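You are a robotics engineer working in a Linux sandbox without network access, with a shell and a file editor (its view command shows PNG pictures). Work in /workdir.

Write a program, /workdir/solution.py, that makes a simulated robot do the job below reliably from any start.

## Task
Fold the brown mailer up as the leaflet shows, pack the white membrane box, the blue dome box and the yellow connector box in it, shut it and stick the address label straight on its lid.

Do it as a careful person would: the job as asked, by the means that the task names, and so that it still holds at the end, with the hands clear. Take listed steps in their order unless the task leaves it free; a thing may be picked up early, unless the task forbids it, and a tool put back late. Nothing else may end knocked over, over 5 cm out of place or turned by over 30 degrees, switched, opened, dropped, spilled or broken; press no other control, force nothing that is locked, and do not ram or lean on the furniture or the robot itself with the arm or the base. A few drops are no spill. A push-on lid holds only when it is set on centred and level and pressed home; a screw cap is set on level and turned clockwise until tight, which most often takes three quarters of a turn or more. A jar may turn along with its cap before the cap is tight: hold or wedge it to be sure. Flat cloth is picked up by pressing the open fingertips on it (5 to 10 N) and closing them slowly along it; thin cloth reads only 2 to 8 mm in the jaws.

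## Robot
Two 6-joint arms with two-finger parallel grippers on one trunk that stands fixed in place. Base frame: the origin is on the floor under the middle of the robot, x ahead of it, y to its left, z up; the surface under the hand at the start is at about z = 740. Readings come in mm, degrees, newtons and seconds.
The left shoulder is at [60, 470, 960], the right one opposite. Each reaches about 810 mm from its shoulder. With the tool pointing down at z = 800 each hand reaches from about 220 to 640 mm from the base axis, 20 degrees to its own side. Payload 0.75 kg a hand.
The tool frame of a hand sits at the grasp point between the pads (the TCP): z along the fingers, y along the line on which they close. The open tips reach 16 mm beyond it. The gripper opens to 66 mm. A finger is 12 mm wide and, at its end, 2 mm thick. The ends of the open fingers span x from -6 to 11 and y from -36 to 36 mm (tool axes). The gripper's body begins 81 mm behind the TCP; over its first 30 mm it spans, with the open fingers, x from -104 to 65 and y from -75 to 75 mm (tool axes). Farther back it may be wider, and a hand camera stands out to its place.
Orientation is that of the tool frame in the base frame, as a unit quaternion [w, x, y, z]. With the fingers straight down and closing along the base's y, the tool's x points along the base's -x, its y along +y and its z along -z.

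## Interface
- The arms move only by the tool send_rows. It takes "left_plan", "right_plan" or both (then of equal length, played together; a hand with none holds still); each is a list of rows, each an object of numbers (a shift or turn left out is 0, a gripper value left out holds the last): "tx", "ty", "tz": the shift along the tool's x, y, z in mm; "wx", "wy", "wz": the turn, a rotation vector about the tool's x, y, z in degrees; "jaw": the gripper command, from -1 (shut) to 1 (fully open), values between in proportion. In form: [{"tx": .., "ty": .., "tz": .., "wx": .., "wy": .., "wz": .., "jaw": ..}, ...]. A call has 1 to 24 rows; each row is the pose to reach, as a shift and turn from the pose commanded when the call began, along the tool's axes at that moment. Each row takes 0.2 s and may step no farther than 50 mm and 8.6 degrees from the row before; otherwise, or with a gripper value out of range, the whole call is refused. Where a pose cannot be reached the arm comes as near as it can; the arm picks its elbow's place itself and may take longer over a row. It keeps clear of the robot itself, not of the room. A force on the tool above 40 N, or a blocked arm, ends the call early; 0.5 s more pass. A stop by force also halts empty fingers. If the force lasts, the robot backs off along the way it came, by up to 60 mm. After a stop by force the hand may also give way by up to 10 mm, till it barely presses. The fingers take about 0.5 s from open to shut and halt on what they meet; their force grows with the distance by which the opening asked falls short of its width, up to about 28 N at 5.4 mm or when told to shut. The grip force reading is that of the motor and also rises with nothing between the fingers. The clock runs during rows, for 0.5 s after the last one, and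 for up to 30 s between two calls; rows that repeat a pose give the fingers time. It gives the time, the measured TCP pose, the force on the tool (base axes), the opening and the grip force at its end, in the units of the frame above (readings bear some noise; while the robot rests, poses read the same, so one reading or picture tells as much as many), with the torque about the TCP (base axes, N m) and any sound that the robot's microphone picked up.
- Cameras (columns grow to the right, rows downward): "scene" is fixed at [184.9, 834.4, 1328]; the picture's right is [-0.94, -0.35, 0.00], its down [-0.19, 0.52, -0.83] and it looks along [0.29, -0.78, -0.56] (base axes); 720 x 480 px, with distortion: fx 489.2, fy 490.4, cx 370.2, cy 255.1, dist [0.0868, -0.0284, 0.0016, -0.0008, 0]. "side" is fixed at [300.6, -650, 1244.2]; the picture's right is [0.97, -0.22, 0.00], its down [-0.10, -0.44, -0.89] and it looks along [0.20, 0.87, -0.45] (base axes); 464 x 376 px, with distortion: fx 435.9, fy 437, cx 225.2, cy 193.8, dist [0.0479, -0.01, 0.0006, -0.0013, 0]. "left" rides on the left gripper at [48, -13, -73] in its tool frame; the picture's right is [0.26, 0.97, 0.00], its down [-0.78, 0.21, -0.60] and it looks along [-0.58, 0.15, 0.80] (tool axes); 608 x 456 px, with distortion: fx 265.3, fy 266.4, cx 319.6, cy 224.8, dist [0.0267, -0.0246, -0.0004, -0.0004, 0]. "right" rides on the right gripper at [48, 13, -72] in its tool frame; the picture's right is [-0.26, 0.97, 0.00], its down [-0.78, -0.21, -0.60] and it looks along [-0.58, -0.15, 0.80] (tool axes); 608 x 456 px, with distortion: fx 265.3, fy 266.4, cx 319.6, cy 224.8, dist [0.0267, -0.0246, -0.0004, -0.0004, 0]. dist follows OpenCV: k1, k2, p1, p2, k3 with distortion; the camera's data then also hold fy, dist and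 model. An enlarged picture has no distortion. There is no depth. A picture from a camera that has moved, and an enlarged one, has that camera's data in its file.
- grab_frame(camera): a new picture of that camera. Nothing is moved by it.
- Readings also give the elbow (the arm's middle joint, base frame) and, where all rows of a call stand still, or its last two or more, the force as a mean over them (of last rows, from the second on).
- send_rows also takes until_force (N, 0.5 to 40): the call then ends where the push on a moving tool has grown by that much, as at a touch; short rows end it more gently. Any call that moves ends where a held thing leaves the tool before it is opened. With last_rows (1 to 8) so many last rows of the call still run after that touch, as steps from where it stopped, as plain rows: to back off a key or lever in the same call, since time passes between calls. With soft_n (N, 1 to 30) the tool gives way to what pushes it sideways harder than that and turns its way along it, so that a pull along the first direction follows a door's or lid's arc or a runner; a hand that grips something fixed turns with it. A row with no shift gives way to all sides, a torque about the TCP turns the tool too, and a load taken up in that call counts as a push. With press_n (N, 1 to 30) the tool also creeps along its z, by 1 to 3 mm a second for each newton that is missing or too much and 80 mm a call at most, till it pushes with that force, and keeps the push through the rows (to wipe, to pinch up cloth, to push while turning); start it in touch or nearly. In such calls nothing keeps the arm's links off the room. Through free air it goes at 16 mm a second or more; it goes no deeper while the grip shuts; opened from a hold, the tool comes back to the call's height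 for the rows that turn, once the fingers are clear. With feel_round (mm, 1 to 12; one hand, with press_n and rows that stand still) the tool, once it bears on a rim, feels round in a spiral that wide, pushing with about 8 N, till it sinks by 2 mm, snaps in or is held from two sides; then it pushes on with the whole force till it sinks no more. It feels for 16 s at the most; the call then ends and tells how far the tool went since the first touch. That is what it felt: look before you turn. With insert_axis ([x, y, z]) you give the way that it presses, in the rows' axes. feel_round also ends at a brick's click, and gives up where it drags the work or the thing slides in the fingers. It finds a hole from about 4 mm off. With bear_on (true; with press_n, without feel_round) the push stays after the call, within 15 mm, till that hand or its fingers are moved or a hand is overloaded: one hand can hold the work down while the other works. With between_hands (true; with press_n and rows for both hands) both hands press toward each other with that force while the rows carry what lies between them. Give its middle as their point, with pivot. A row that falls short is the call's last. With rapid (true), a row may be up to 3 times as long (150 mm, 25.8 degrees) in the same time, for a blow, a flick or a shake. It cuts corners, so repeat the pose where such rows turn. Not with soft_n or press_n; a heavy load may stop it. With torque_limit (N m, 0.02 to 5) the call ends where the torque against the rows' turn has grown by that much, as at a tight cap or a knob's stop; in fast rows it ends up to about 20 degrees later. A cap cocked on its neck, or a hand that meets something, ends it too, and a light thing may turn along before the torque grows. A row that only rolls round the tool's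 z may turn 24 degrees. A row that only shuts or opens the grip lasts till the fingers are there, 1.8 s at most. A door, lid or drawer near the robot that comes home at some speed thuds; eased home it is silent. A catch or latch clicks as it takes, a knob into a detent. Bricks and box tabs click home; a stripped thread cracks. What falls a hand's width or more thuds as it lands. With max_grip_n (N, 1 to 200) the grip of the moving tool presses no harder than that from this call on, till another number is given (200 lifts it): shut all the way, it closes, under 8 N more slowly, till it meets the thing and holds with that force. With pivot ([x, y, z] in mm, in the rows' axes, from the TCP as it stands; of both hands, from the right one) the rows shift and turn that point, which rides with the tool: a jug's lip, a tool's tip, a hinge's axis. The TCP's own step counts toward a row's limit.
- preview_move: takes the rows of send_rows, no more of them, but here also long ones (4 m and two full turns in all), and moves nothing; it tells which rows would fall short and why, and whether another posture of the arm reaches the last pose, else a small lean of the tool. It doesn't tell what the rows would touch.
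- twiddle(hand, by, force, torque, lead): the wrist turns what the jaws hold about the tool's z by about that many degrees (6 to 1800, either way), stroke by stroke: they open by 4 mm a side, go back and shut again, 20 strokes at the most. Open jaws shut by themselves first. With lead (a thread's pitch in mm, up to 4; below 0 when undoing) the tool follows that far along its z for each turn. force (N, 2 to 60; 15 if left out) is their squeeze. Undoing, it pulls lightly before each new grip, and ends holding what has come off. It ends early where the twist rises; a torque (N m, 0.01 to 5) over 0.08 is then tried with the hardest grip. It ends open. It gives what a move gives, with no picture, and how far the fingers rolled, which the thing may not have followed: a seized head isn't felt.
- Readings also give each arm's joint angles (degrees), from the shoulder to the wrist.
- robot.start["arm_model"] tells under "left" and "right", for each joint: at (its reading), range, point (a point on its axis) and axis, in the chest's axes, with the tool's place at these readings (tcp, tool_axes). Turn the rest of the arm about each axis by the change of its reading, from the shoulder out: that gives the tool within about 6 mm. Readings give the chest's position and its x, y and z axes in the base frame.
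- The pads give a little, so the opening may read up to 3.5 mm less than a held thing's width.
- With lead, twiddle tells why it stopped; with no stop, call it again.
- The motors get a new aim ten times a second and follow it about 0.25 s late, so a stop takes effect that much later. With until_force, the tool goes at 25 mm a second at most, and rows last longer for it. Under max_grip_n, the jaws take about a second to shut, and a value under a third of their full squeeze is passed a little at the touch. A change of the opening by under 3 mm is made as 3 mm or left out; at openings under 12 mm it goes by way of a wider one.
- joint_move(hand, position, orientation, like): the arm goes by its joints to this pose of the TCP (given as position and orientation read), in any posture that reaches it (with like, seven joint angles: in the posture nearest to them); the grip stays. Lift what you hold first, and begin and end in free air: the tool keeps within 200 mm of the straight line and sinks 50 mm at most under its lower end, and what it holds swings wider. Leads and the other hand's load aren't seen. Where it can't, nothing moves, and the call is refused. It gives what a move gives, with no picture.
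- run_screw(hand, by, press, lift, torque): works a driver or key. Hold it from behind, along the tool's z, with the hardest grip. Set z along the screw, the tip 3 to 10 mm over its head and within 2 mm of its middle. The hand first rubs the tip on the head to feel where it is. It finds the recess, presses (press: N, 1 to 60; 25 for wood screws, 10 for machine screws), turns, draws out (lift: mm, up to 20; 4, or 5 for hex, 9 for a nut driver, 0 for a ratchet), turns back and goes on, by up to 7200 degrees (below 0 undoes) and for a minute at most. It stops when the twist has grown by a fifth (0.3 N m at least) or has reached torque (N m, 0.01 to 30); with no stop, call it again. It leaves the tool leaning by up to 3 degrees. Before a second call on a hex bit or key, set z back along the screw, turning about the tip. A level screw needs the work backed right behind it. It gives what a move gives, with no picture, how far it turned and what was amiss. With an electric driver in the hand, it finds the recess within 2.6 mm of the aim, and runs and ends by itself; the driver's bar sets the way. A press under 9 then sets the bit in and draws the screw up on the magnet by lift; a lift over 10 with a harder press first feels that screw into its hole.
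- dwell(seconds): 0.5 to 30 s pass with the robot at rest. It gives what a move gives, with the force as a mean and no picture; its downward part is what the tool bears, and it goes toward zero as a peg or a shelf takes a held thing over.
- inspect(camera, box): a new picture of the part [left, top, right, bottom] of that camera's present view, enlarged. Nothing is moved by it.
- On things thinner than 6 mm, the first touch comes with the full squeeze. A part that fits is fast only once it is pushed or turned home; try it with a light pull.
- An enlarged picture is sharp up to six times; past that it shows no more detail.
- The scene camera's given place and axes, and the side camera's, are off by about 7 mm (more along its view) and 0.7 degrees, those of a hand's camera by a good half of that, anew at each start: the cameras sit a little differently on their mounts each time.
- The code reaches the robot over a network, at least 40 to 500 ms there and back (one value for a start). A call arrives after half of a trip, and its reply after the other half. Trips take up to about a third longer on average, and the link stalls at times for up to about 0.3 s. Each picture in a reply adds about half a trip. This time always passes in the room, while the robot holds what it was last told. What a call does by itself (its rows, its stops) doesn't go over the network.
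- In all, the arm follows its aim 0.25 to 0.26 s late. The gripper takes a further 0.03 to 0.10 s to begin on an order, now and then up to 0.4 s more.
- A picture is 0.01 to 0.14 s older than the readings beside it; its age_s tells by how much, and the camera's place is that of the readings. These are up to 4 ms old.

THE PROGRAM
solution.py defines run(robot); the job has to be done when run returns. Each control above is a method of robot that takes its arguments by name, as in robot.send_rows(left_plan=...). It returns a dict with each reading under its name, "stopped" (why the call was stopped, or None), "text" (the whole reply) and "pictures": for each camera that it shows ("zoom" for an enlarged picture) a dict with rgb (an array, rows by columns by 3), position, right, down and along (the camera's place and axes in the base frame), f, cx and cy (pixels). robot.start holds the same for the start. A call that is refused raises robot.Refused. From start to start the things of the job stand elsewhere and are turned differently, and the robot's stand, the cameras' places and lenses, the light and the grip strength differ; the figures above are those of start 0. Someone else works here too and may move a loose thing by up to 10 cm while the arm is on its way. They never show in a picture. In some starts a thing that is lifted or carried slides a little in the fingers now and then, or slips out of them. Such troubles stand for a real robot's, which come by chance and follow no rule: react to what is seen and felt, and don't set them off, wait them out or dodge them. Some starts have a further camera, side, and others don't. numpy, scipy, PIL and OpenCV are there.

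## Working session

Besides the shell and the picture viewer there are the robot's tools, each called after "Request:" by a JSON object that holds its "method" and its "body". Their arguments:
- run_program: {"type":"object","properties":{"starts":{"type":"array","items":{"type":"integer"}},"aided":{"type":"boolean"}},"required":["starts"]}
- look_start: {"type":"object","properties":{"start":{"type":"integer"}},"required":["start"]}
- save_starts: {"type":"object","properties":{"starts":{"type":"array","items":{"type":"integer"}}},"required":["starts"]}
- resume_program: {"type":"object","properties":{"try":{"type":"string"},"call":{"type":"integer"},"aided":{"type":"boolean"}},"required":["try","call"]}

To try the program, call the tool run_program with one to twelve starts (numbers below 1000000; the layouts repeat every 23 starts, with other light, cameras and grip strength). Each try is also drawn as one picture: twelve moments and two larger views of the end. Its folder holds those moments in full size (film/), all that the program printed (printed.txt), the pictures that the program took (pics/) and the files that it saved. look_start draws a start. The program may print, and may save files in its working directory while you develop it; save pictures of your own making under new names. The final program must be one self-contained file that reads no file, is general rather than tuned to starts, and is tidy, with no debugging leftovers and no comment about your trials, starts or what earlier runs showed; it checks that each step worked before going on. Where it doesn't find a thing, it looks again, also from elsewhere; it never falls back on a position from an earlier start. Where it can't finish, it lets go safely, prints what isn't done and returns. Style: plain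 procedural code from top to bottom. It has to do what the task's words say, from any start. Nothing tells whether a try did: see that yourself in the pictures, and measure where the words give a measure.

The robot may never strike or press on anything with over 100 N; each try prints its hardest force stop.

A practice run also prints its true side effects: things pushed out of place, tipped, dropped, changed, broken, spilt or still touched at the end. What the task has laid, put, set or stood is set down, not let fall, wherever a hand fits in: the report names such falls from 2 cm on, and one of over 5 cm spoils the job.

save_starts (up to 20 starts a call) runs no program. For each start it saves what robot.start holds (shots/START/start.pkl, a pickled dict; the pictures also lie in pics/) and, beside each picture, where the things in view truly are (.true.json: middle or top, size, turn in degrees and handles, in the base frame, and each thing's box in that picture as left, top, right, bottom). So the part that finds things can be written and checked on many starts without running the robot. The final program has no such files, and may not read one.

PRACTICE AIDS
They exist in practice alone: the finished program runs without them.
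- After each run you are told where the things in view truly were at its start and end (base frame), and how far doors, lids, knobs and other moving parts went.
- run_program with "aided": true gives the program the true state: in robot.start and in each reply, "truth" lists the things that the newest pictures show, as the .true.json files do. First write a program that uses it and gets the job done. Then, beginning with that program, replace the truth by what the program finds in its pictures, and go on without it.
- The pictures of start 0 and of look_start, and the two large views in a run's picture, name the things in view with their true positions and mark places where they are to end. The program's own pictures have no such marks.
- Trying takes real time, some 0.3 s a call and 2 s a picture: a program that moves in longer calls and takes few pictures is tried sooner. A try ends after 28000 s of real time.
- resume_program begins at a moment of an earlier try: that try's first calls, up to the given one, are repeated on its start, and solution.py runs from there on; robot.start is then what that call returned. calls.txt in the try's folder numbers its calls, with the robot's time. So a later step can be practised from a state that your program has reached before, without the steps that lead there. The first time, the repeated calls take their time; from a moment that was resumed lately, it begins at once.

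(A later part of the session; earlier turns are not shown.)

```bash
cd /workdir; sed -n 1,450p src/3_job.py
```

```text
# ---------------------------------------------------------------- small moves

X, Y, Z = np.eye(3)
SLACK = np.zeros(3)


def at(h, p, body, jaw, aside=0):
    """A hand's pose, given in the mailer's frame."""
    return S[MAILER] @ tool(h, p, body, jaw, aside)


def on(h, panel, angles, p, body, jaw=Z, aside=0):
    """A hand's pose, given from the middle of the card in the flat blank and folded along with a panel."""
    return S[MAILER] @ frames(angles)[panel] @ pose(1.5 * Z) @ tool(h, p, body, jaw, aside)


def spot(panel, angles, p):
    return apply(frames(angles)[panel], p + 1.5 * Z)


def force(x, y, z):
    return S[MAILER][:3, :3] @ (x, y, z)


def stay(h, rows=2, **how):
    step(h, [S['goal'][h]] * rows, **how)


def rise(h, height, **how):
    move(h, up(S['goal'][h], height), **how)


def bear(h, T, newtons, jaw=0):
    """Come down on a spot and bear on it."""
    swing(h, up(T, 70), up(T, 8), jaw=jaw, grip=200)
    move(h, T, speed=20)
    step(h, [tip(h)], push=-newtons * Z)


def lift_off(h):
    step(h, [up(S['goal'][h], z) for z in (2, 8)], push=SLACK)
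    rise(h, 62)


def leaning(p):
    """A pose of the left hand at p, leaning as little as its reach and the robot's trunk allow."""
    inward = unit((SHOULDER[LEFT] - p) * (1, 1, 0))
    poses = [tool(RIGHT, p, k * inward + (max(300 - p[0], 0) / 250, .15, 1), Y) for k in np.arange(0, .7, .05)]
    return next((T for T in poses if norm(reach(LEFT, T)) < 520), poses[-1])


def slide(start, end, newtons):
    """Bear on a thing and draw it over the table."""
    path = [leaning(p) for p in np.linspace(start, end, 5)]
    bear(LEFT, path[0], newtons)
    move(LEFT, *path, speed=90, push=3.3 * unit(end - start) - newtons * Z)
    lift_off(LEFT)


def pinch(h, what):
    stay(h, 3, jaw=0, grip=200)
    if opening(h) < 1:
        raise Trouble(f'the {h} hand missed the {what}')


# ---------------------------------------------------------------- clearing the table

ROOM = flat(382, 175, 0)  # the middle of the room in which the blank is turned


def from_shoulder(p):
    return norm(p[..., :2] - SHOULDER[LEFT][:2], axis=-1)


def within_reach(p, margin=0):
    return (from_shoulder(p) < 572 - margin) & (p[..., 0] > 275 + margin)


def grasp(T):
    """The left hand's pose on a box."""
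    return pose(T[:3, 3] + 4 * Z, rot(z=wrap(heading(T[:, 0]) + 45, 180) - 45) @ rot(y=180))


def holds(name):
    return abs(opening(LEFT) - SHAPES[name]['width']) < 5


def approach(name):
    """Bring the left hand over a box and see it from there."""
    for _ in range(4):
        before = S[name]
        p = before[:3, 3]
        swing(LEFT, up(grasp(before), 85) if within_reach(p) else vantage(LEFT, p, 0, 60 * (p[0] > 350), 260), jaw=66)
        if not locate(name, [snap(LEFT)], TABLE, before):
            rise(LEFT, 150)
            find(name, TABLE)
        elif norm((S[name] - before)[:, 3]) < 15:
            return
    raise Trouble(f'the {name} does not stay in its place')


def clearance(name):
    """For each cell of the map, how far it is from all but this box and the bare table."""
    return distance_from(~S['bare'] + sum(footprint(other) for other in (MAILER, *BOXES) if other != name))


def footprint(name):
    mask = np.zeros(MAP.shape[:2], np.uint8)
    for F, panel in zip(frames(S['angles'], name).values(), SHAPES[name]['panels'].values()):
        outline = apply(S[name] @ F, [(x, y, 0) for x, y in panel[3]])[:, :2]
        cv2.fillPoly(mask, [np.int32((outline - MAP[0, 0]) / CELL * 16)], 1, shift=4)
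    return mask


def distance_from(mask):
    return CELL * cv2.distanceTransform(np.uint8(mask == 0), cv2.DIST_L2, 5)


def fetch(name):
    """Slide a box that lies too far off into reach, by the shortest free way."""
    start = S[name][:3, 3] + 16 * Z
    gap = clearance(name) - SHAPES[name]['length'] / 2 - 5
    ends = MAP[within_reach(MAP, 25) & ~within_reach(MAP, 50)]
    ways = start[:2] + np.linspace(.2, 1, 9)[:, None] * (ends - start[:2])[:, None]
    cost = norm(ends - start[:2], axis=1) + 10 * np.maximum(5 - sample(gap, (ways - MAP[0, 0]) / CELL, -99), 0).mean(1)
    slide(start, np.r_[ends[cost.argmin()], start[2]], 8)


def pick(name):
    for _ in range(5):
        approach(name)
        if not within_reach(S[name][:, 3]):
            fetch(name)
            S[name] = flat(*S['goal'][LEFT][:2, 3], heading(S[name][:, 0]))
            continue
        T, width = grasp(S[name]), SHAPES[name]['width']
        swing(LEFT, up(T, 60), up(T, 25), jaw=width + 16, grip=15)
        move(LEFT, T, speed=50)
        stay(LEFT, 5, jaw=width - 12)
        if holds(name):
            S['taken'][LEFT] = T
            return
        stay(LEFT, jaw=width + 16)
        rise(LEFT, 85)
    raise Trouble(f'the {name} cannot be picked up')


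def in_the_way(name):
    p = S[name][:3, 3]
    return footprint(name)[around(ROOM, 228)].any() or p[1] < ROOM[1, 3] + 100 or not within_reach(p, 7)


def park(name):
    """Put a box down at the side, within reach and clear of the folding."""
    pick(name)
    size = np.ones((SHAPES[name]['width'] // CELL, SHAPES[name]['length'] // CELL))
    gap = cv2.erode(np.minimum(clearance(name), distance_from(around(ROOM, 220))), size)
    cost = np.where(within_reach(MAP, 25), norm(MAP - (590, 400), axis=-1) + 50 * np.maximum(24 - gap, 0), np.inf)
    place = flat(*MAP.reshape(-1, 2)[cost.argmin()], 0)
    move(LEFT, up(S['goal'][LEFT], 28), up(grasp(place), 28), up(grasp(place), 8), up(grasp(place), .5), speed=150)
    arrived = holds(name)
    S['taken'].clear()
    stay(LEFT, jaw=SHAPES[name]['width'] + 16)
    rise(LEFT, 85, jaw=66)
    if not (arrived and locate(name, [snap(LEFT)], TABLE, place)):
        find(name, TABLE)


def take_stock():
    """Find the things, and the bare table between them."""
    views = calibrate()
    for name, z in ((LABEL, FEEDER), *((name, TABLE) for name in BOXES)):
        if not locate(name, views, z):
            find(name, z)
    bare = cv2.medianBlur(chart(views, lambda view: tint(view, 'bare'), TABLE), 5) > -.2
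    S['bare'] = bare | (distance_from(sum(footprint(name) for name in (MAILER, *BOXES))) < 24)


def watch():
    """Have the right hand's camera overlook the room."""
    swing(RIGHT, vantage(RIGHT, apply(ROOM, (25, 75, 0)), 20, 480, 330), jaw=66)


def clear_table():
    swing(RIGHT, overhead(RIGHT, 330, 400))
    for _ in range(8):
        names = list(filter(in_the_way, BOXES))
        if not names:
            return
        park(min(names, key=lambda name: from_shoulder(S[name][:, 3])))
    raise Trouble('the boxes are still in the way')


# ---------------------------------------------------------------- the flat blank

FEEDER = TABLE + 75
STATION = flat(345, 195, -90)
# A point on each edge panel's crease, the heading in which the panel lies from there, and its width.
EDGES = {'left inner': (-149, 20, 180, 46), 'right inner': (149, -20, 0, 46),
         'front': (-30, -48.5, -90, 49), 'tuck': (-25, 191, 90, 41.6)}


def astride(edge, inset, height, tilt, width, lean=0):
    """A pose with the jaws across a crease, the inner finger so far inside it and the hand tilted inward."""
    x, y, outward, _ = edge
    s = -np.sign(lean) or np.sign(cos(heading(S[MAILER][:, 0]) + outward - 60))
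    return S[MAILER] @ flat(x, y, outward, 0) @ tool(RIGHT, (-inset, 0, height + 5 * abs(lean)), (-sin(tilt), lean, cos(tilt)),
                                                    (s * cos(tilt), 0, s * sin(tilt)), -s * width / 2)


def prise(name, least=28):
    """Raise an edge panel off the table: one finger bears on the card inside the crease, the other squeezes its rim."""
    edge = EDGES[name]
    wide = edge[3]
    inset = min(62 - wide, 14)
    S['angles'].setdefault(name, 0)

    def hand(height, tilt, width, slip=0):
        return astride(edge, inset + slip, height, tilt, width)

    for _ in range(9):
        swing(LEFT, hand(70, 0, 66), jaw=66, grip=12 if 'inner' in name else 17)
        look({name: 0}, {name: 20}, {name: 40})
        angle = S['angles'][name]
        if angle > least:
            return
        if norm((hand(70, 0, 66) - S['goal'][LEFT])[:, 3]) > 25:
            continue
        tilt = -2.5 if angle < 5 else 0
        move(LEFT, hand(50, tilt, 66), hand(10, tilt, 66))
        step(LEFT, [hand(z, tilt, 66) for z in (7, 4, 3.5)])
        stay(LEFT, 1, push=-18 * Z)
        step(LEFT, [hand(3.5, tilt, 65), hand(3.5, tilt, 64)], jaw=wide - 4 - angle / 2)
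        arc = [hand(3.5 + 2 * sin(t), t, inset * cos(t) + np.sqrt(wide ** 2 - (inset * sin(t)) ** 2) - angle / 5, t / 10)
               for t in (14, 28, 42)]
        move(LEFT, *arc, turn=42, push=force(*-2 * toward(edge[2])) - 25 * Z)
        width = min(opening(LEFT) + 4, 66)
        step(LEFT, [hand(7, 38, width, 4), hand(9, 32, width, 4)], jaw=width, push=SLACK)
        move(LEFT, hand(16, 5, 66, 4), jaw=66, turn=40)
        move(LEFT, hand(70, 0, 66, 8))
    raise Trouble(f'the {name} panel does not come up')


def seize(name, edge, lean=0):
    """Close the left hand on a raised panel, which stands it up between the fingers."""
    for least in (28, 34, 37):
        if lean:
            look({name: 30})
        else:
            prise(name, least)
        swing(LEFT, astride(edge, 10, 70, -3, 64, lean), astride(edge, 10, 12, -3, 64, lean), jaw=64, grip=12)
        move(LEFT, astride(edge, 10, 3, 0, 64, lean), speed=25)
        stay(LEFT, push=-18 * Z)
        move(LEFT, astride(edge, 10, 3, 3, 40, lean), astride(edge, 10, 3, 3, 16, lean), jaw=16, speed=10)
        move(LEFT, astride(edge, 0, 6, 0, 0, lean), jaw=0, push=-2 * Z, speed=8, grip=200)
        if 1 < opening(LEFT) < 6 and norm((S['goal'][LEFT] - tip(LEFT))[:, 3]) < 12:
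            S['angles'][name] = 88
            return
        stay(LEFT, jaw=64, push=SLACK)
        rise(LEFT, 70)
    raise Trouble(f'the {name} panel cannot be gripped')


def release(name):
    S['angles'][name] = 48
    move(LEFT, astride(EDGES[name], 6, 7, 0, 50), jaw=50, speed=20, push=SLACK)
    move(LEFT, astride(EDGES[name], 14, 70, 0, 66), jaw=66)
    look({name: 38})


def centre():
    """Draw the blank into the middle of the room."""
    goal = np.array([382, 155, TABLE])
    for _ in range(5):
        middle = (S[MAILER] @ PIVOT)[:3, 3]
        ahead = 70 * unit((SHOULDER[LEFT] - middle) * (1, 1, 0)) + 3 * Z
        swing(LEFT, up(leaning(middle + ahead), 120), jaw=66)
        look()
        middle = (S[MAILER] @ PIVOT)[:3, 3]
        if norm(middle - goal) < 22:
            return
        slide(middle + ahead, goal + ahead, 14)
        S[MAILER] = pose(goal - middle) @ S[MAILER]
    raise Trouble('the blank does not follow the hand')


def lay_ready():
    """Turn the blank by its edge panels until its front faces the robot."""
    centre()
    watch()
    for _ in range(5):
        yaw = heading(S[MAILER][:, 0])
        if span(S[MAILER], STATION, 14, 7) < 1:
            return
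        strokes = {name: np.clip(wrap(-90 - yaw), -5 - a, 132 - a) for name in EDGES
                   for a in [wrap(yaw + EDGES[name][2])] if 5 < a < 132}
        name = max(strokes, key=lambda name: abs(strokes[name]))
        seize(name, EDGES[name])
        turn = strokes[name] + wrap(yaw - heading(S[MAILER][:, 0]))
        start = S[MAILER] @ PIVOT
        end = pose((STATION @ PIVOT)[:3, 3], rot(z=turn) @ start[:3, :3])
        move(LEFT, *[mix(start, end, f) @ inv(start) @ S['goal'][LEFT] for f in np.arange(1, 9) / 8], speed=120, push=SLACK)
        S[MAILER] = end @ inv(PIVOT)
        release(name)
    raise Trouble('the blank cannot be turned')


def raise_edges():
    for name in ('left inner', 'right inner'):
        if S['angles'].get(name, 0) < 35:
            prise(name, 32)
    if S['angles'].get('front', 0) < 38:
        seize('front', EDGES['front'])
        release('front')


# ---------------------------------------------------------------- the long walls

def back_wall():
    """Lead the back wall over by the tuck flap and press it down so far that it springs back upright."""
    def lead(wall, lid=0, tuck=None):
        tuck = np.interp(wall, (0, 90, 150), (90, 8, -8)) if tuck is None else tuck
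        return on(LEFT, 'tuck', {'back': wall, 'lid': lid, 'tuck': tuck}, (25, 195, 0), Y)

    def holder(*p):
        return at(RIGHT, p, (.4, -.31, 1), (-1, -.08, 0))

    def presser(wall, lid):
        return at(RIGHT, spot('lid', {'back': wall, 'lid': lid}, (25, 108, -3)), (.5, 0, 1), -X)

    seize('tuck', EDGES['tuck'])
    S[MAILER] = flat(350, 135, -90)
    move(LEFT, astride(EDGES['tuck'], 0, 6, 0, 0), speed=120)
    look()
    swing(RIGHT, holder(150, -25, 130))
    bear(RIGHT, holder(76, -26, 3), 18)
    for part in ((10, 25), (40, 55, 70), (85, 100), (110, 117)):
        move(LEFT, *map(lead, part), speed=70, push=force(0, -2 * sin(part[-1]), 2 * cos(part[-1]) - 2))
    play({LEFT: [lead(117)], RIGHT: [up(S['goal'][RIGHT], z) for z in (2, 8)]}, {}, {LEFT: -3 * Z, RIGHT: SLACK})
    move(RIGHT, holder(140, -30, 50), holder(200, -25, 110))
    S[MAILER] = mix(S[MAILER], flat(418, 100, -90), .4)
    move(LEFT, lead(128), lead(135), speed=70)
    S[MAILER] = flat(418, 100, -90)
    S['angles'].update(back=138, lid=26, tuck=-20)
    move(LEFT, lead(135, 10, -10), lead(138, 26, -20), speed=70)
    look()

    swing(RIGHT, at(RIGHT, (150, 40, 130), (.42, 0, 1), -X))
    move(RIGHT, up(presser(138, 26), 60), up(presser(138, 26), 8))
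    for wall, lid, newtons in ((141, 22, 12), (146, 17, 20), (150, 12, 21), (152, 10, 19), (152, 10, 16)):
        T = presser(wall, lid)
        if wall > 141:  # the ears, which meet the side flaps, yield slowly
            T[2, 3] = max(T[2, 3], tip(RIGHT)[2, 3] - 3.5)
        play({RIGHT: [mix(S['goal'][RIGHT], T, f) for f in (.3, .6, .8, 1, 1)], LEFT: [lead(wall, lid, 144 - wall - lid)]},
             {}, {RIGHT: force(0, -newtons / 10, -newtons), LEFT: SLACK})
    wait(2)
    S['angles'].update({'back': 135, 'lid': 0, 'tuck': 0, 'left back ear': -35, 'right back ear': -35})
    play({RIGHT: line(RIGHT, [presser(150, 0), presser(138, 0), up(presser(138, 0), 10)], 25),
          LEFT: line(LEFT, [lead(150, 0, -10), lead(140, 0, -8), lead(135, 0, -6)], 45)}, {}, {RIGHT: SLACK, LEFT: -Z})
    move(RIGHT, up(presser(135, 0), 60), at(RIGHT, (200, 30, 130), (.42, 0, 1), -X))
    S['angles'].update(back=92, tuck=20)
    move(LEFT, lead(120), lead(108), lead(96), speed=100, push=SLACK)
    stay(LEFT, jaw=40)
    move(LEFT, back(lead(96), 60), at(LEFT, (120, -40, 240), (.1, -.1, 1), -Y))
    look({'back': 80, 'tuck': 30})
    if S['angles']['back'] < 78:
        raise Trouble('the back wall springs back')


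def front_hold(h, height, tilt=-8):
    return astride((-55 if h == LEFT else 45, -48.5, -90, 49), 0, height, tilt, 0, .25 * SIDE[h])


def let_go(h):
    S['holder'] = None
    stay(h, 1, push=SLACK)
    step(h, [up(S['goal'][h], z) for z in (4, 8)], jaw=30)
    rise(h, 100)


def front_wall():
    """Stand the front wall up and hold the mailer down by it."""
    edge = (-55, -48.5, -90, 49)
    swing(LEFT, astride(edge, 10, 150, -3, 64, -.25), jaw=64)
    seize('front', edge, -.25)
    S[MAILER] = flat(364, 132, -90)
    move(LEFT, front_hold(LEFT, 6), speed=100)
    move(LEFT, front_hold(LEFT, 5), push=-15 * Z)
    S['holder'] = LEFT
    look({'front': 80})


def change_hands():
    """Pass the front wall to the right hand."""
    swing(RIGHT, front_hold(RIGHT, 150), jaw=40)
    look()
    move(RIGHT, front_hold(RIGHT, 70), front_hold(RIGHT, 6), speed=120)
    pinch(RIGHT, 'front wall')
    let_go(LEFT)
    move(LEFT, at(LEFT, (170, -60, 150), (.2, -.1, 1), Y))
    S[MAILER] = flat(380, 40, -79)
    move(RIGHT, front_hold(RIGHT, 6), speed=100)
    move(RIGHT, front_hold(RIGHT, 5), push=-15 * Z)
    S['holder'] = RIGHT
    swing(LEFT, at(LEFT, (210, -20, 150), (.8, 0, 1), -X))
    look()


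def steady_for(h):
    """Have the other hand hold the front wall while this one works on its side."""
    if not S['holder']:
        swing(RIGHT, at(RIGHT, (200, 30, 130), (.42, 0, 1), -X))
        front_wall()
    if S['holder'] == h:
        change_hands()


# ---------------------------------------------------------------- the sides

def fold_ear(h, wall):
    """Sweep an ear inward, with shut fingers, almost flat against its wall."""
    s, name = (1 if wall == 'back' else -1), f'{h} {wall} ear'
    start = int(np.clip(S['angles'].get(name, 0), -45, 40))

    def hand(p, k=0):
        if wall == 'front':
            return at(h, p, (.15, -.05 - .2 * k, 1), X)
        return at(h, p, (.82 + k * (.14 if h == LEFT else -.25), .05 - .44 * k, 1), toward(160 + 30 * min(k, 1)))

    def folded(angle):
        return {wall: 84 + 2 * s, f'right {wall} ear': angle, name: angle}

    def behind(angle):
        p = spot(f'right {wall} ear', folded(angle), (122, s * (61 + np.clip(angle, 0, 100) / 10), -7))
        return hand(p, np.interp(angle, (0, 80, 110, 168), (0, 1, 1, 1.3)))

    def push(angle):
        return force(*1.3 * frames(folded(angle))[name][:3, 2])

    y = s * max(62 - 44 * sin(start), 76)
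    move(h, hand((150, y, 80)), hand((135, y, 20)), behind(min(start, 0) - 8), jaw=0, speed=120)
    S['angles'][name] = 90
    move(h, *map(behind, range(start, 61, 20)), push=push(60), speed=60)
    move(h, *map(behind, (80, 100, 120, 149 + 19 * s)), push=push(130), speed=60)
    wait(2.5)
    move(h, behind(110), up(behind(95), 45), push=SLACK)


def fold_ears(h):
    steady_for(h)
```

```bash
cd /workdir; sed -n 451,870p src/3_job.py
```

```text
    for wall, body, jaw in (('back', (.7, 0, 1), -X), ('front', (.25, -.1, 1), X)):
        name = f'{h} {wall} ear'
        for _ in range(4):
            before = S['angles'].get(name, 0)
            if before > 62:
                break
            swing(h, at(h, (170, -20, 110), body, jaw))
            fold_ear(h, wall)
            move(h, at(h, (170, -10, 110), body, jaw))
            look({name: before}, {name: 55})
        else:
            raise Trouble(f'the {name} does not stay in')


def crease_side(h):
    """Break the creases of a side wall, the one at its top most of all."""
    def hand(outer, top, inner, out, off=0):
        angles = {f'{h} outer': outer, f'{h} top': top, f'{h} inner': inner}
        return on(h, f'{h} inner', angles, (149 + out, -8, off), (1, -.2, 0), -Z)

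    steady_for(h)
    inward = force(-SIDE[h], 0, 0)
    T = at(h, (203, -8, 4), (.2, -.2, 1), X, 33)
    swing(h, up(T, 90), jaw=66, grip=200)
    move(h, T)
    move(h, hand(0, 0, 82, 10), jaw=0, speed=18)
    if opening(h) < 1:
        raise Trouble(f'the {h} hand missed the side flap')
    move(h, hand(20, 0, 65, 12), hand(45, 0, 42, 12), hand(70, 0, 18, 12), hand(86, 0, 0, 12), speed=50, push=1.5 * inward)
    move(h, hand(76, 0, 0, 12, -34), jaw=50, push=SLACK, speed=60)
    move(h, hand(76, 0, 0, -9.5, -34), speed=50)
    move(h, hand(76, 0, 0, -9.5, -10), hand(80, 0, 0, -9.5), jaw=14, speed=40, push=inward)
    pinch(h, 'side wall')
    move(h, hand(72, 15, 0, -9.8), hand(60, 30, 0, -8.8), hand(40, 56, 0, -6.8), speed=50, push=-2 * inward - 2 * Z)
    move(h, hand(25, 74, 0, -5.8), hand(12, 88, 0, -4.8), hand(4, 97, 0, -3.8), speed=50, push=-3 * Z)
    wait(3)
    move(h, hand(30, 68, 0, -4), hand(55, 42, 0, -4), hand(86, 12, 0, -4), speed=70, push=1.5 * inward)
    wait(2)
    S['angles'].update({f'{h} outer': 48, f'{h} top': 40, f'{h} inner': 15})
    move(h, hand(70, 22, 0, -4), hand(48, 40, 0, -4), push=SLACK, speed=80)
    move(h, hand(48, 40, 0, 2, 3), jaw=40, speed=20)
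    move(h, hand(48, 40, 0, 70, 3))


def right_walls():
    """Nudge the back wall upright by its lid, and turn the front wall upright."""
    def hand(*p):
        return at(LEFT, p, (.4, -.2, 1), X)

    def behind(angle):
        return hand(*spot('back', {'back': angle}, (65, 220, -7)))

    swing(LEFT, hand(130, 0, 215), jaw=0)
    move(LEFT, hand(120, 115, 215), hand(65, 115, 205), behind(70))
    move(LEFT, behind(78), behind(85), behind(91), speed=120)
    move(LEFT, hand(65, 70, 215), hand(150, 0, 215))
    move(RIGHT, pose(S['goal'][RIGHT][:3, 3], front_hold(RIGHT, 5, 1)[:3, :3]))
    S['angles'].update(back=89, front=89)


def lock_side(h):
    """Roll a side wall over the ears between the open fingers, then squeeze it and push its tab home."""
    def fork(outer, inner, k=1):
        d = np.subtract(outer, inner)
        middle = np.add(outer, inner) / 2
        return at(h, (middle[0], -8 * k, middle[1]), (-d[1] / norm(d), -.08 - .16 * k, d[0] / norm(d)), (d[0], 0, d[1]))

    def squeeze(height, width=10):
        return fork((95, height), (95 - width, height))

    creases = [f'{h} {name}' for name in ('outer', 'top', 'inner')]
    for _ in range(3):
        T = fork((183, 52), (173, 55), 0)
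        move(h, up(T, 70), jaw=10, grip=200)
        look()
        T = fork((183, 52), (173, 55), 0)
        move(h, T, fork((148, 52), (138, 55), 0), speed=100)
        for outer, inner, k in (((148, 32), (102, 53), 0), ((118, 36), (72, 58), 0), ((96, 38), (58, 54), .2),
                                ((96, 35), (63, 46), .6), ((96, 33), (70, 38), 1), ((96, 33), (77, 35), 1)):
            move(h, fork(outer, inner, k), jaw=norm(np.subtract(outer, inner)), push=force(-SIDE[h], 0, 0), speed=30, turn=25)
        move(h, squeeze(19, 27), jaw=27, speed=25)
        step(h, [squeeze(20, 22), squeeze(22, 17), squeeze(24, 13), squeeze(25), squeeze(26)], jaw=9, push=SLACK)
        stay(h, 3, jaw=0)
        step(h, [squeeze(z) for z in (26, 24, 22)], jaw=0, push=-24 * Z)
        step(h, [squeeze(z) for z in (21, 19.5, 18)], jaw=0, push=-27 * Z)
        step(h, [tip(h)] * 2, jaw=0, push=SLACK)
        stay(h, 1, jaw=40)
        S['angles'].update(dict.fromkeys(creases, 90))
        rise(h, 80)
        look(dict(zip(creases, (55, 50, 60))))
        if S['angles'][f'{h} outer'] > 78:
            return
    raise Trouble(f'the {h} side wall does not lock')


def clamp(h, y=-28):
    """Hold the mailer down by a locked side wall."""
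    if S['holder'] == h:
        return
    swing(h, at(h, (100, y - 5, 125), (0, -.35, 1), X), jaw=36, grip=200)
    look()
    T = at(h, (90, y, 36), (0, -.35, 1), X)
    move(h, up(T, 45), T, speed=120)
    pinch(h, 'side wall')
    stay(h, push=-15 * Z)
    S['holder'] = h


def unclamp(h):
    S['holder'] = None
    stay(h, 1, push=SLACK)
    stay(h, jaw=36)
    rise(h, 80)


def bring(h, x, y):
    """Move the clamped mailer to where the other hand can work on it."""
    stay(h, 1, push=SLACK)
    T, S[MAILER] = flat(x, y, -90) @ inv(S[MAILER]) @ S['goal'][h], flat(x, y, -90)
    move(h, T, speed=80)
    stay(h, 1, push=-15 * Z)


def left_side():
    steady_for(LEFT)
    right_walls()
    lock_side(LEFT)
    let_go(RIGHT)


def right_side():
    swing(RIGHT, at(RIGHT, (170, -20, 150), (.2, -.1, 1), X))
    clamp(LEFT, -20)
    bring(LEFT, 366, 103)
    lock_side(RIGHT)


# ---------------------------------------------------------------- the lid

def beside(h):
    return at(h, (150, 0, 170), (.2, 0, 1), -Y)


def fold_wing(h):
    """Twist a wing of the lid inward, then crimp it flat on the lid so that it springs back square."""
    name = f'{h} wing'

    def held(angle):
        return on(h, name, {**lid, name: angle}, (107, 155, 0), (.27, 1, 0))

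    def crimp(x, inside, outside=12):
        return on(h, 'lid', lid, (x, 156, (inside - outside) / 2), (1, 1, 0))

    S['angles'].setdefault(name, 0)
    for _ in range(4):
        swing(h, at(h, (70, -30, 180), (.2, -.15, 1), X), jaw=36)
        look({name: 0}, {name: 55})
        lid, angle = {key: S['angles'][key] for key in ('back', 'lid')}, S['angles'][name]
        if angle > 75:
            return
        swing(h, beside(h))
        if angle < 45:
            swing(h, back(held(angle), 50))
            move(h, held(angle), speed=100)
            stay(h, 3, jaw=0)
            move(h, *map(held, np.linspace(angle, 105, 5)[1:]))
            wait(2)
            move(h, held(80), held(58))
            stay(h, jaw=24)
            move(h, back(held(58), 45))
        S['angles'][name] = 91
        swing(h, back(crimp(125, 23), 30), jaw=35)
        move(h, crimp(125, 23))
        for x, inside, outside in ((85, 23, 12), (68, 21, 12), (60, 14, 8)):
            move(h, crimp(x, inside, outside), jaw=inside + outside, speed=40, push=force(-SIDE[h], 0, 0))
        step(h, [crimp(60, 5, 2)] * 4, jaw=4, push=SLACK)
        move(h, crimp(70, 23), jaw=35, speed=30)
        move(h, back(crimp(110, 23), 30))
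    raise Trouble(f'the {name} does not stay folded')


def right_wing():
    clamp(LEFT, -20)
    fold_wing(RIGHT)
    swing(RIGHT, at(RIGHT, (130, -40, 150), (0, -.35, 1), X))
    unclamp(LEFT)


def left_wing():
    swing(LEFT, at(LEFT, (150, -20, 170), (.2, -.15, 1), X))
    clamp(RIGHT)
    bring(RIGHT, 368, 60)
    fold_wing(LEFT)


def fold_tuck():
    """Fold the tuck flap forward while leaning the lid back, out of the way of the packing."""
    def held(lid, tuck, out=14):
        return on(LEFT, 'tuck', {'back': wall, 'lid': lid, 'tuck': tuck}, (40, 191 + out, 0), (.2, 1, 0))

    swing(LEFT, up(beside(LEFT), 70), jaw=44)
    clamp(RIGHT)
    bring(RIGHT, 364, 110)
    for _ in range(3):
        look({'lid': 0, 'tuck': 15})
        wall, lid, tuck = (S['angles'][name] for name in ('back', 'lid', 'tuck'))
        if lid < -25 and tuck > 45:
            unclamp(RIGHT)
            move(RIGHT, at(RIGHT, (220, -40, 150), (0, -.35, 1), X))
            return
        move(LEFT, held(lid, tuck / 2, 65), jaw=44)
        move(LEFT, held(lid, tuck / 2), speed=100)
        stay(LEFT, 3, jaw=0)
        S['angles'].update(lid=-36, tuck=60)
        move(LEFT, held(-14, 25), held(-30, 50), turn=40, speed=60, push=force(0, 1.5, -2))
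        move(LEFT, held(-48, 80), held(-66, 110), turn=40, speed=60)
        wait(4)
        move(LEFT, held(-50, 85), held(-36, 60), push=SLACK)
        stay(LEFT, jaw=30)
        move(LEFT, held(-36, 60, 70), up(beside(LEFT), 70))
    raise Trouble('the tuck flap does not stay folded')


def pack(name, x, z, jaw):
    """Set a box down in the mailer, x from its middle and at the height z."""
    def hand(x, y, z):
        return at(LEFT, (-x, y, z), Z, jaw)

    for _ in range(4):
        pick(name)
        rise(LEFT, 28)
        swing(LEFT, hand(-190, -10, 34))
        look()
        if holds(name):
            move(LEFT, hand(-180, -15, 80), hand(x, -15, 80), hand(x, 4, 66), speed=150)
        if holds(name):
            move(LEFT, hand(x, 4, z + 4.5), speed=50)
            stay(LEFT, 3, jaw=SHAPES[name]['width'] + 10)
            move(LEFT, hand(x, 4, 68), hand(x, -10, 85), speed=120)
        S['taken'].clear()
        packed = locate(name, [snap(LEFT)], TABLE + z, S[MAILER]) and inside(name)
        move(LEFT, hand(-200, -10, 90))
        if packed:
            return
        find(name, TABLE)
        if inside(name):
            return
    raise Trouble(f'the {name} does not get into the mailer')


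def inside(name):
    return (abs(inv(S[MAILER]) @ S[name])[:2, 3] < (70, 35)).all()


def shut():
    """Crimp the tuck flap, carry the lid forward with it, and press the lid home."""
    def crimp(y, inside, outside, tilt):
        return on(LEFT, 'lid', lid, (35, y, inside), (.2, 1, tilt), Z, (inside + outside) / 2)

    def ridge(angle):
        angles = {'back': 90, 'lid': angle, 'tuck': 140}
        a = spot('lid', angles, (33, 191 - np.interp(angle, (-30, 40), (14, 27)), -1.5))
        d = spot('tuck', angles, (33, 214, -1.5)) - a
        return at(LEFT, a + d / 2, (.2, unit(d)[2], -unit(d)[1]), d), norm(d)

    def presser(angle, tilt, width):
        p = spot('lid', {'back': 90, 'lid': angle}, (30, 163, -1.5))
        return at(LEFT, p, (.1, -sin(tilt), cos(tilt)), -Y, -width / 2)

    swing(LEFT, up(beside(LEFT), 60), grip=200)
    clamp(RIGHT)
    look()
    lid = {name: S['angles'][name] for name in ('back', 'lid')}
    move(LEFT, back(crimp(228, 8, 28, .55), 25), crimp(228, 8, 28, .55), jaw=36)
    for y, inside, outside, tilt in ((211, 20, 18, .45), (194, 25, 18, .3), (176, 22, 18, .1), (167, 14, 10, 0)):
        move(LEFT, crimp(y, inside, outside, tilt), jaw=inside + outside, speed=40, push=force(0, -1, -2))
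    for angle in (-20, 0):
        T, width = ridge(angle)
        move(LEFT, T, jaw=width, speed=40, push=-4 * Z)
    unclamp(RIGHT)
    move(RIGHT, at(RIGHT, (190, -40, 150), (0, -.35, 1), X))
    S['angles'].update(lid=90, tuck=90)
    for part in ((15, 30), (45, 58), (66, 74)):
        move(LEFT, *[ridge(angle)[0] for angle in part], speed=40, turn=35, push=-2 * Z)
    for angle, tilt, width in ((75, 20, 30), (77, 8, 36), (82, 0, 36), (87, 0, 36), (91, 0, 36)):
        move(LEFT, presser(angle, tilt, width), jaw=width, speed=30, turn=30)
    stay(LEFT, 3, push=-18 * Z)
    wait(3)
    lift_off(LEFT)
    swing(LEFT, at(LEFT, (220, 0, 90), (.4, 0, 1), -Y), jaw=66)
    look({'lid': 55})
    if S['angles']['lid'] < 80:
        raise Trouble('the lid springs open')


# ---------------------------------------------------------------- the label

def nip(T, away=0, slope=22):
    """The right hand's pose on the free corner of a label."""
    return T @ tool(RIGHT, (27, -12, .3) + away * toward(-22), toward(-22) * cos(slope) + Z * sin(slope), Z)


def take_label():
    swing(RIGHT, overhead(RIGHT), jaw=66)
    swing(RIGHT, vantage(RIGHT, S[LABEL][:3, 3], 0, 60, 190))
    if not locate(LABEL, [snap(RIGHT)], FEEDER, S[LABEL]):
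        find(LABEL, FEEDER)
    T = S[LABEL]
    swing(RIGHT, up(nip(T, 25, 50), 110), jaw=24, grip=200)
    move(RIGHT, up(nip(T, 35), 30), nip(T, 35))
    move(RIGHT, nip(T), speed=40)
    stay(RIGHT, 4, jaw=0)
    S['taken'][RIGHT] = nip(T)
    move(RIGHT, nip(T @ pose((-3, -4, 15))), speed=20)
    move(RIGHT, nip(T @ pose((-10, -15, 55))), speed=30)
    rise(RIGHT, 30)
    snap(RIGHT)


def stick_label():
    def holder(x, z, away=0):
        return nip(S[MAILER] @ pose((22 + x, 0, 52 + z)), away)

    def presser(x, y):
        return at(LEFT, (-22 - x, y, 52), Z, -X)

    take_label()
    swing(RIGHT, holder(-7, 110))
    look()
    swing(LEFT, at(LEFT, (90, 0, 150), (.3, 0, 1), -X))
    move(RIGHT, holder(-7, 45))
    snap(LEFT), snap(RIGHT)
    move(RIGHT, holder(-7, 32), holder(-3, 20), holder(0, 5), speed=20)
    bear(LEFT, presser(-18, 0), 7, 20)
    S['taken'].clear()
    move(RIGHT, holder(0, 9), jaw=12, speed=10)
    move(RIGHT, holder(0, 9, 25), speed=20)
    move(RIGHT, holder(0, 60, 90))
    lift_off(LEFT)
    for y in (-12, 12):
        bear(LEFT, presser(0, y), 8, 52)
        lift_off(LEFT)
    swing(LEFT, beside(LEFT), jaw=66)
    look()


# ---------------------------------------------------------------- the job

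STEPS = [('find the things', take_stock),
         ('make room', clear_table),
         ('lay the blank ready', lay_ready),
         ('raise its edges', raise_edges),
         ('fold the back wall up', back_wall),
         ('fold the front wall up and the right ears in', fold_ears, RIGHT),
         ('crease the right side', crease_side, RIGHT),
         ('fold the left ears in', fold_ears, LEFT),
         ('crease the left side', crease_side, LEFT),
         ('lock the left side', left_side),
         ('lock the right side', right_side),
         ('fold the right wing', right_wing),
         ('fold the left wing', left_wing),
         ('fold the tuck flap', fold_tuck),
         ('pack the blue box', pack, BLUE, -24, 3, X),
         ('pack the yellow box', pack, YELLOW, 26, 3, X),
         ('pack the white box', pack, WHITE, 0, 19, -Y),
         ('shut the lid', shut),
         ('stick the label on', stick_label)]


def begin(robot):
    S.clear()
    S.update(robot=robot, reply=robot.start, adrift=set(HANDS), command={}, grey={}, angles={},
             holder=None, taken={})
    for key, size in (('offset', 6), ('mount', 6), ('bloom', 1), ('way', 6), ('push', 3)):
        S[key] = {h: np.zeros(size) for h in HANDS}
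    S['goal'] = {h: tip(h) for h in HANDS}
    S['camera'] = {h: inv(tip(h)) @ stated(robot.start['pictures'][h]) for h in HANDS}


def stand_clear():
    """Put back what is carried, let go of the mailer and lift both hands away."""
    for h in sorted(HANDS, key=lambda h: h == S['holder']):
        with suppress(Trouble):
            if h in S['taken']:
                rise(h, max(S['taken'][h][2, 3] + 90 - S['goal'][h][2, 3], 0))
                swing(h, up(S['taken'][h], 90))
                move(h, S['taken'][h], speed=60)
        with suppress(Trouble):
            stay(h, 1, push=SLACK)
            move(h, back(S['goal'][h], 5), jaw=opening(h) + 20, speed=10, grip=200)
            move(h, back(S['goal'][h], 50), speed=100)
            rise(h, max(TABLE + 230 - S['goal'][h][2, 3], 0))
        with suppress(Trouble):
            swing(h, overhead(h, 330, 330), jaw=66)
    S.update(holder=None, taken={})


def carry_out(do, arguments):
    """Do a step, starting it afresh after trouble; give the trouble that remains, if any."""
    for attempt in range(3):
        try:
            if attempt and do is not take_stock:
                look_afresh()
            return do(*arguments)
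        except Trouble as error:
            trouble = error
            stand_clear()
    return trouble


def run(robot):
    begin(robot)
    for number, (_, do, *arguments) in enumerate(STEPS):
        trouble = carry_out(do, arguments)
        if trouble:
            print(f'Gave up: {trouble}. Not done:', ', '.join(what for what, *_ in STEPS[number:]))
            return
    stand_clear()
```

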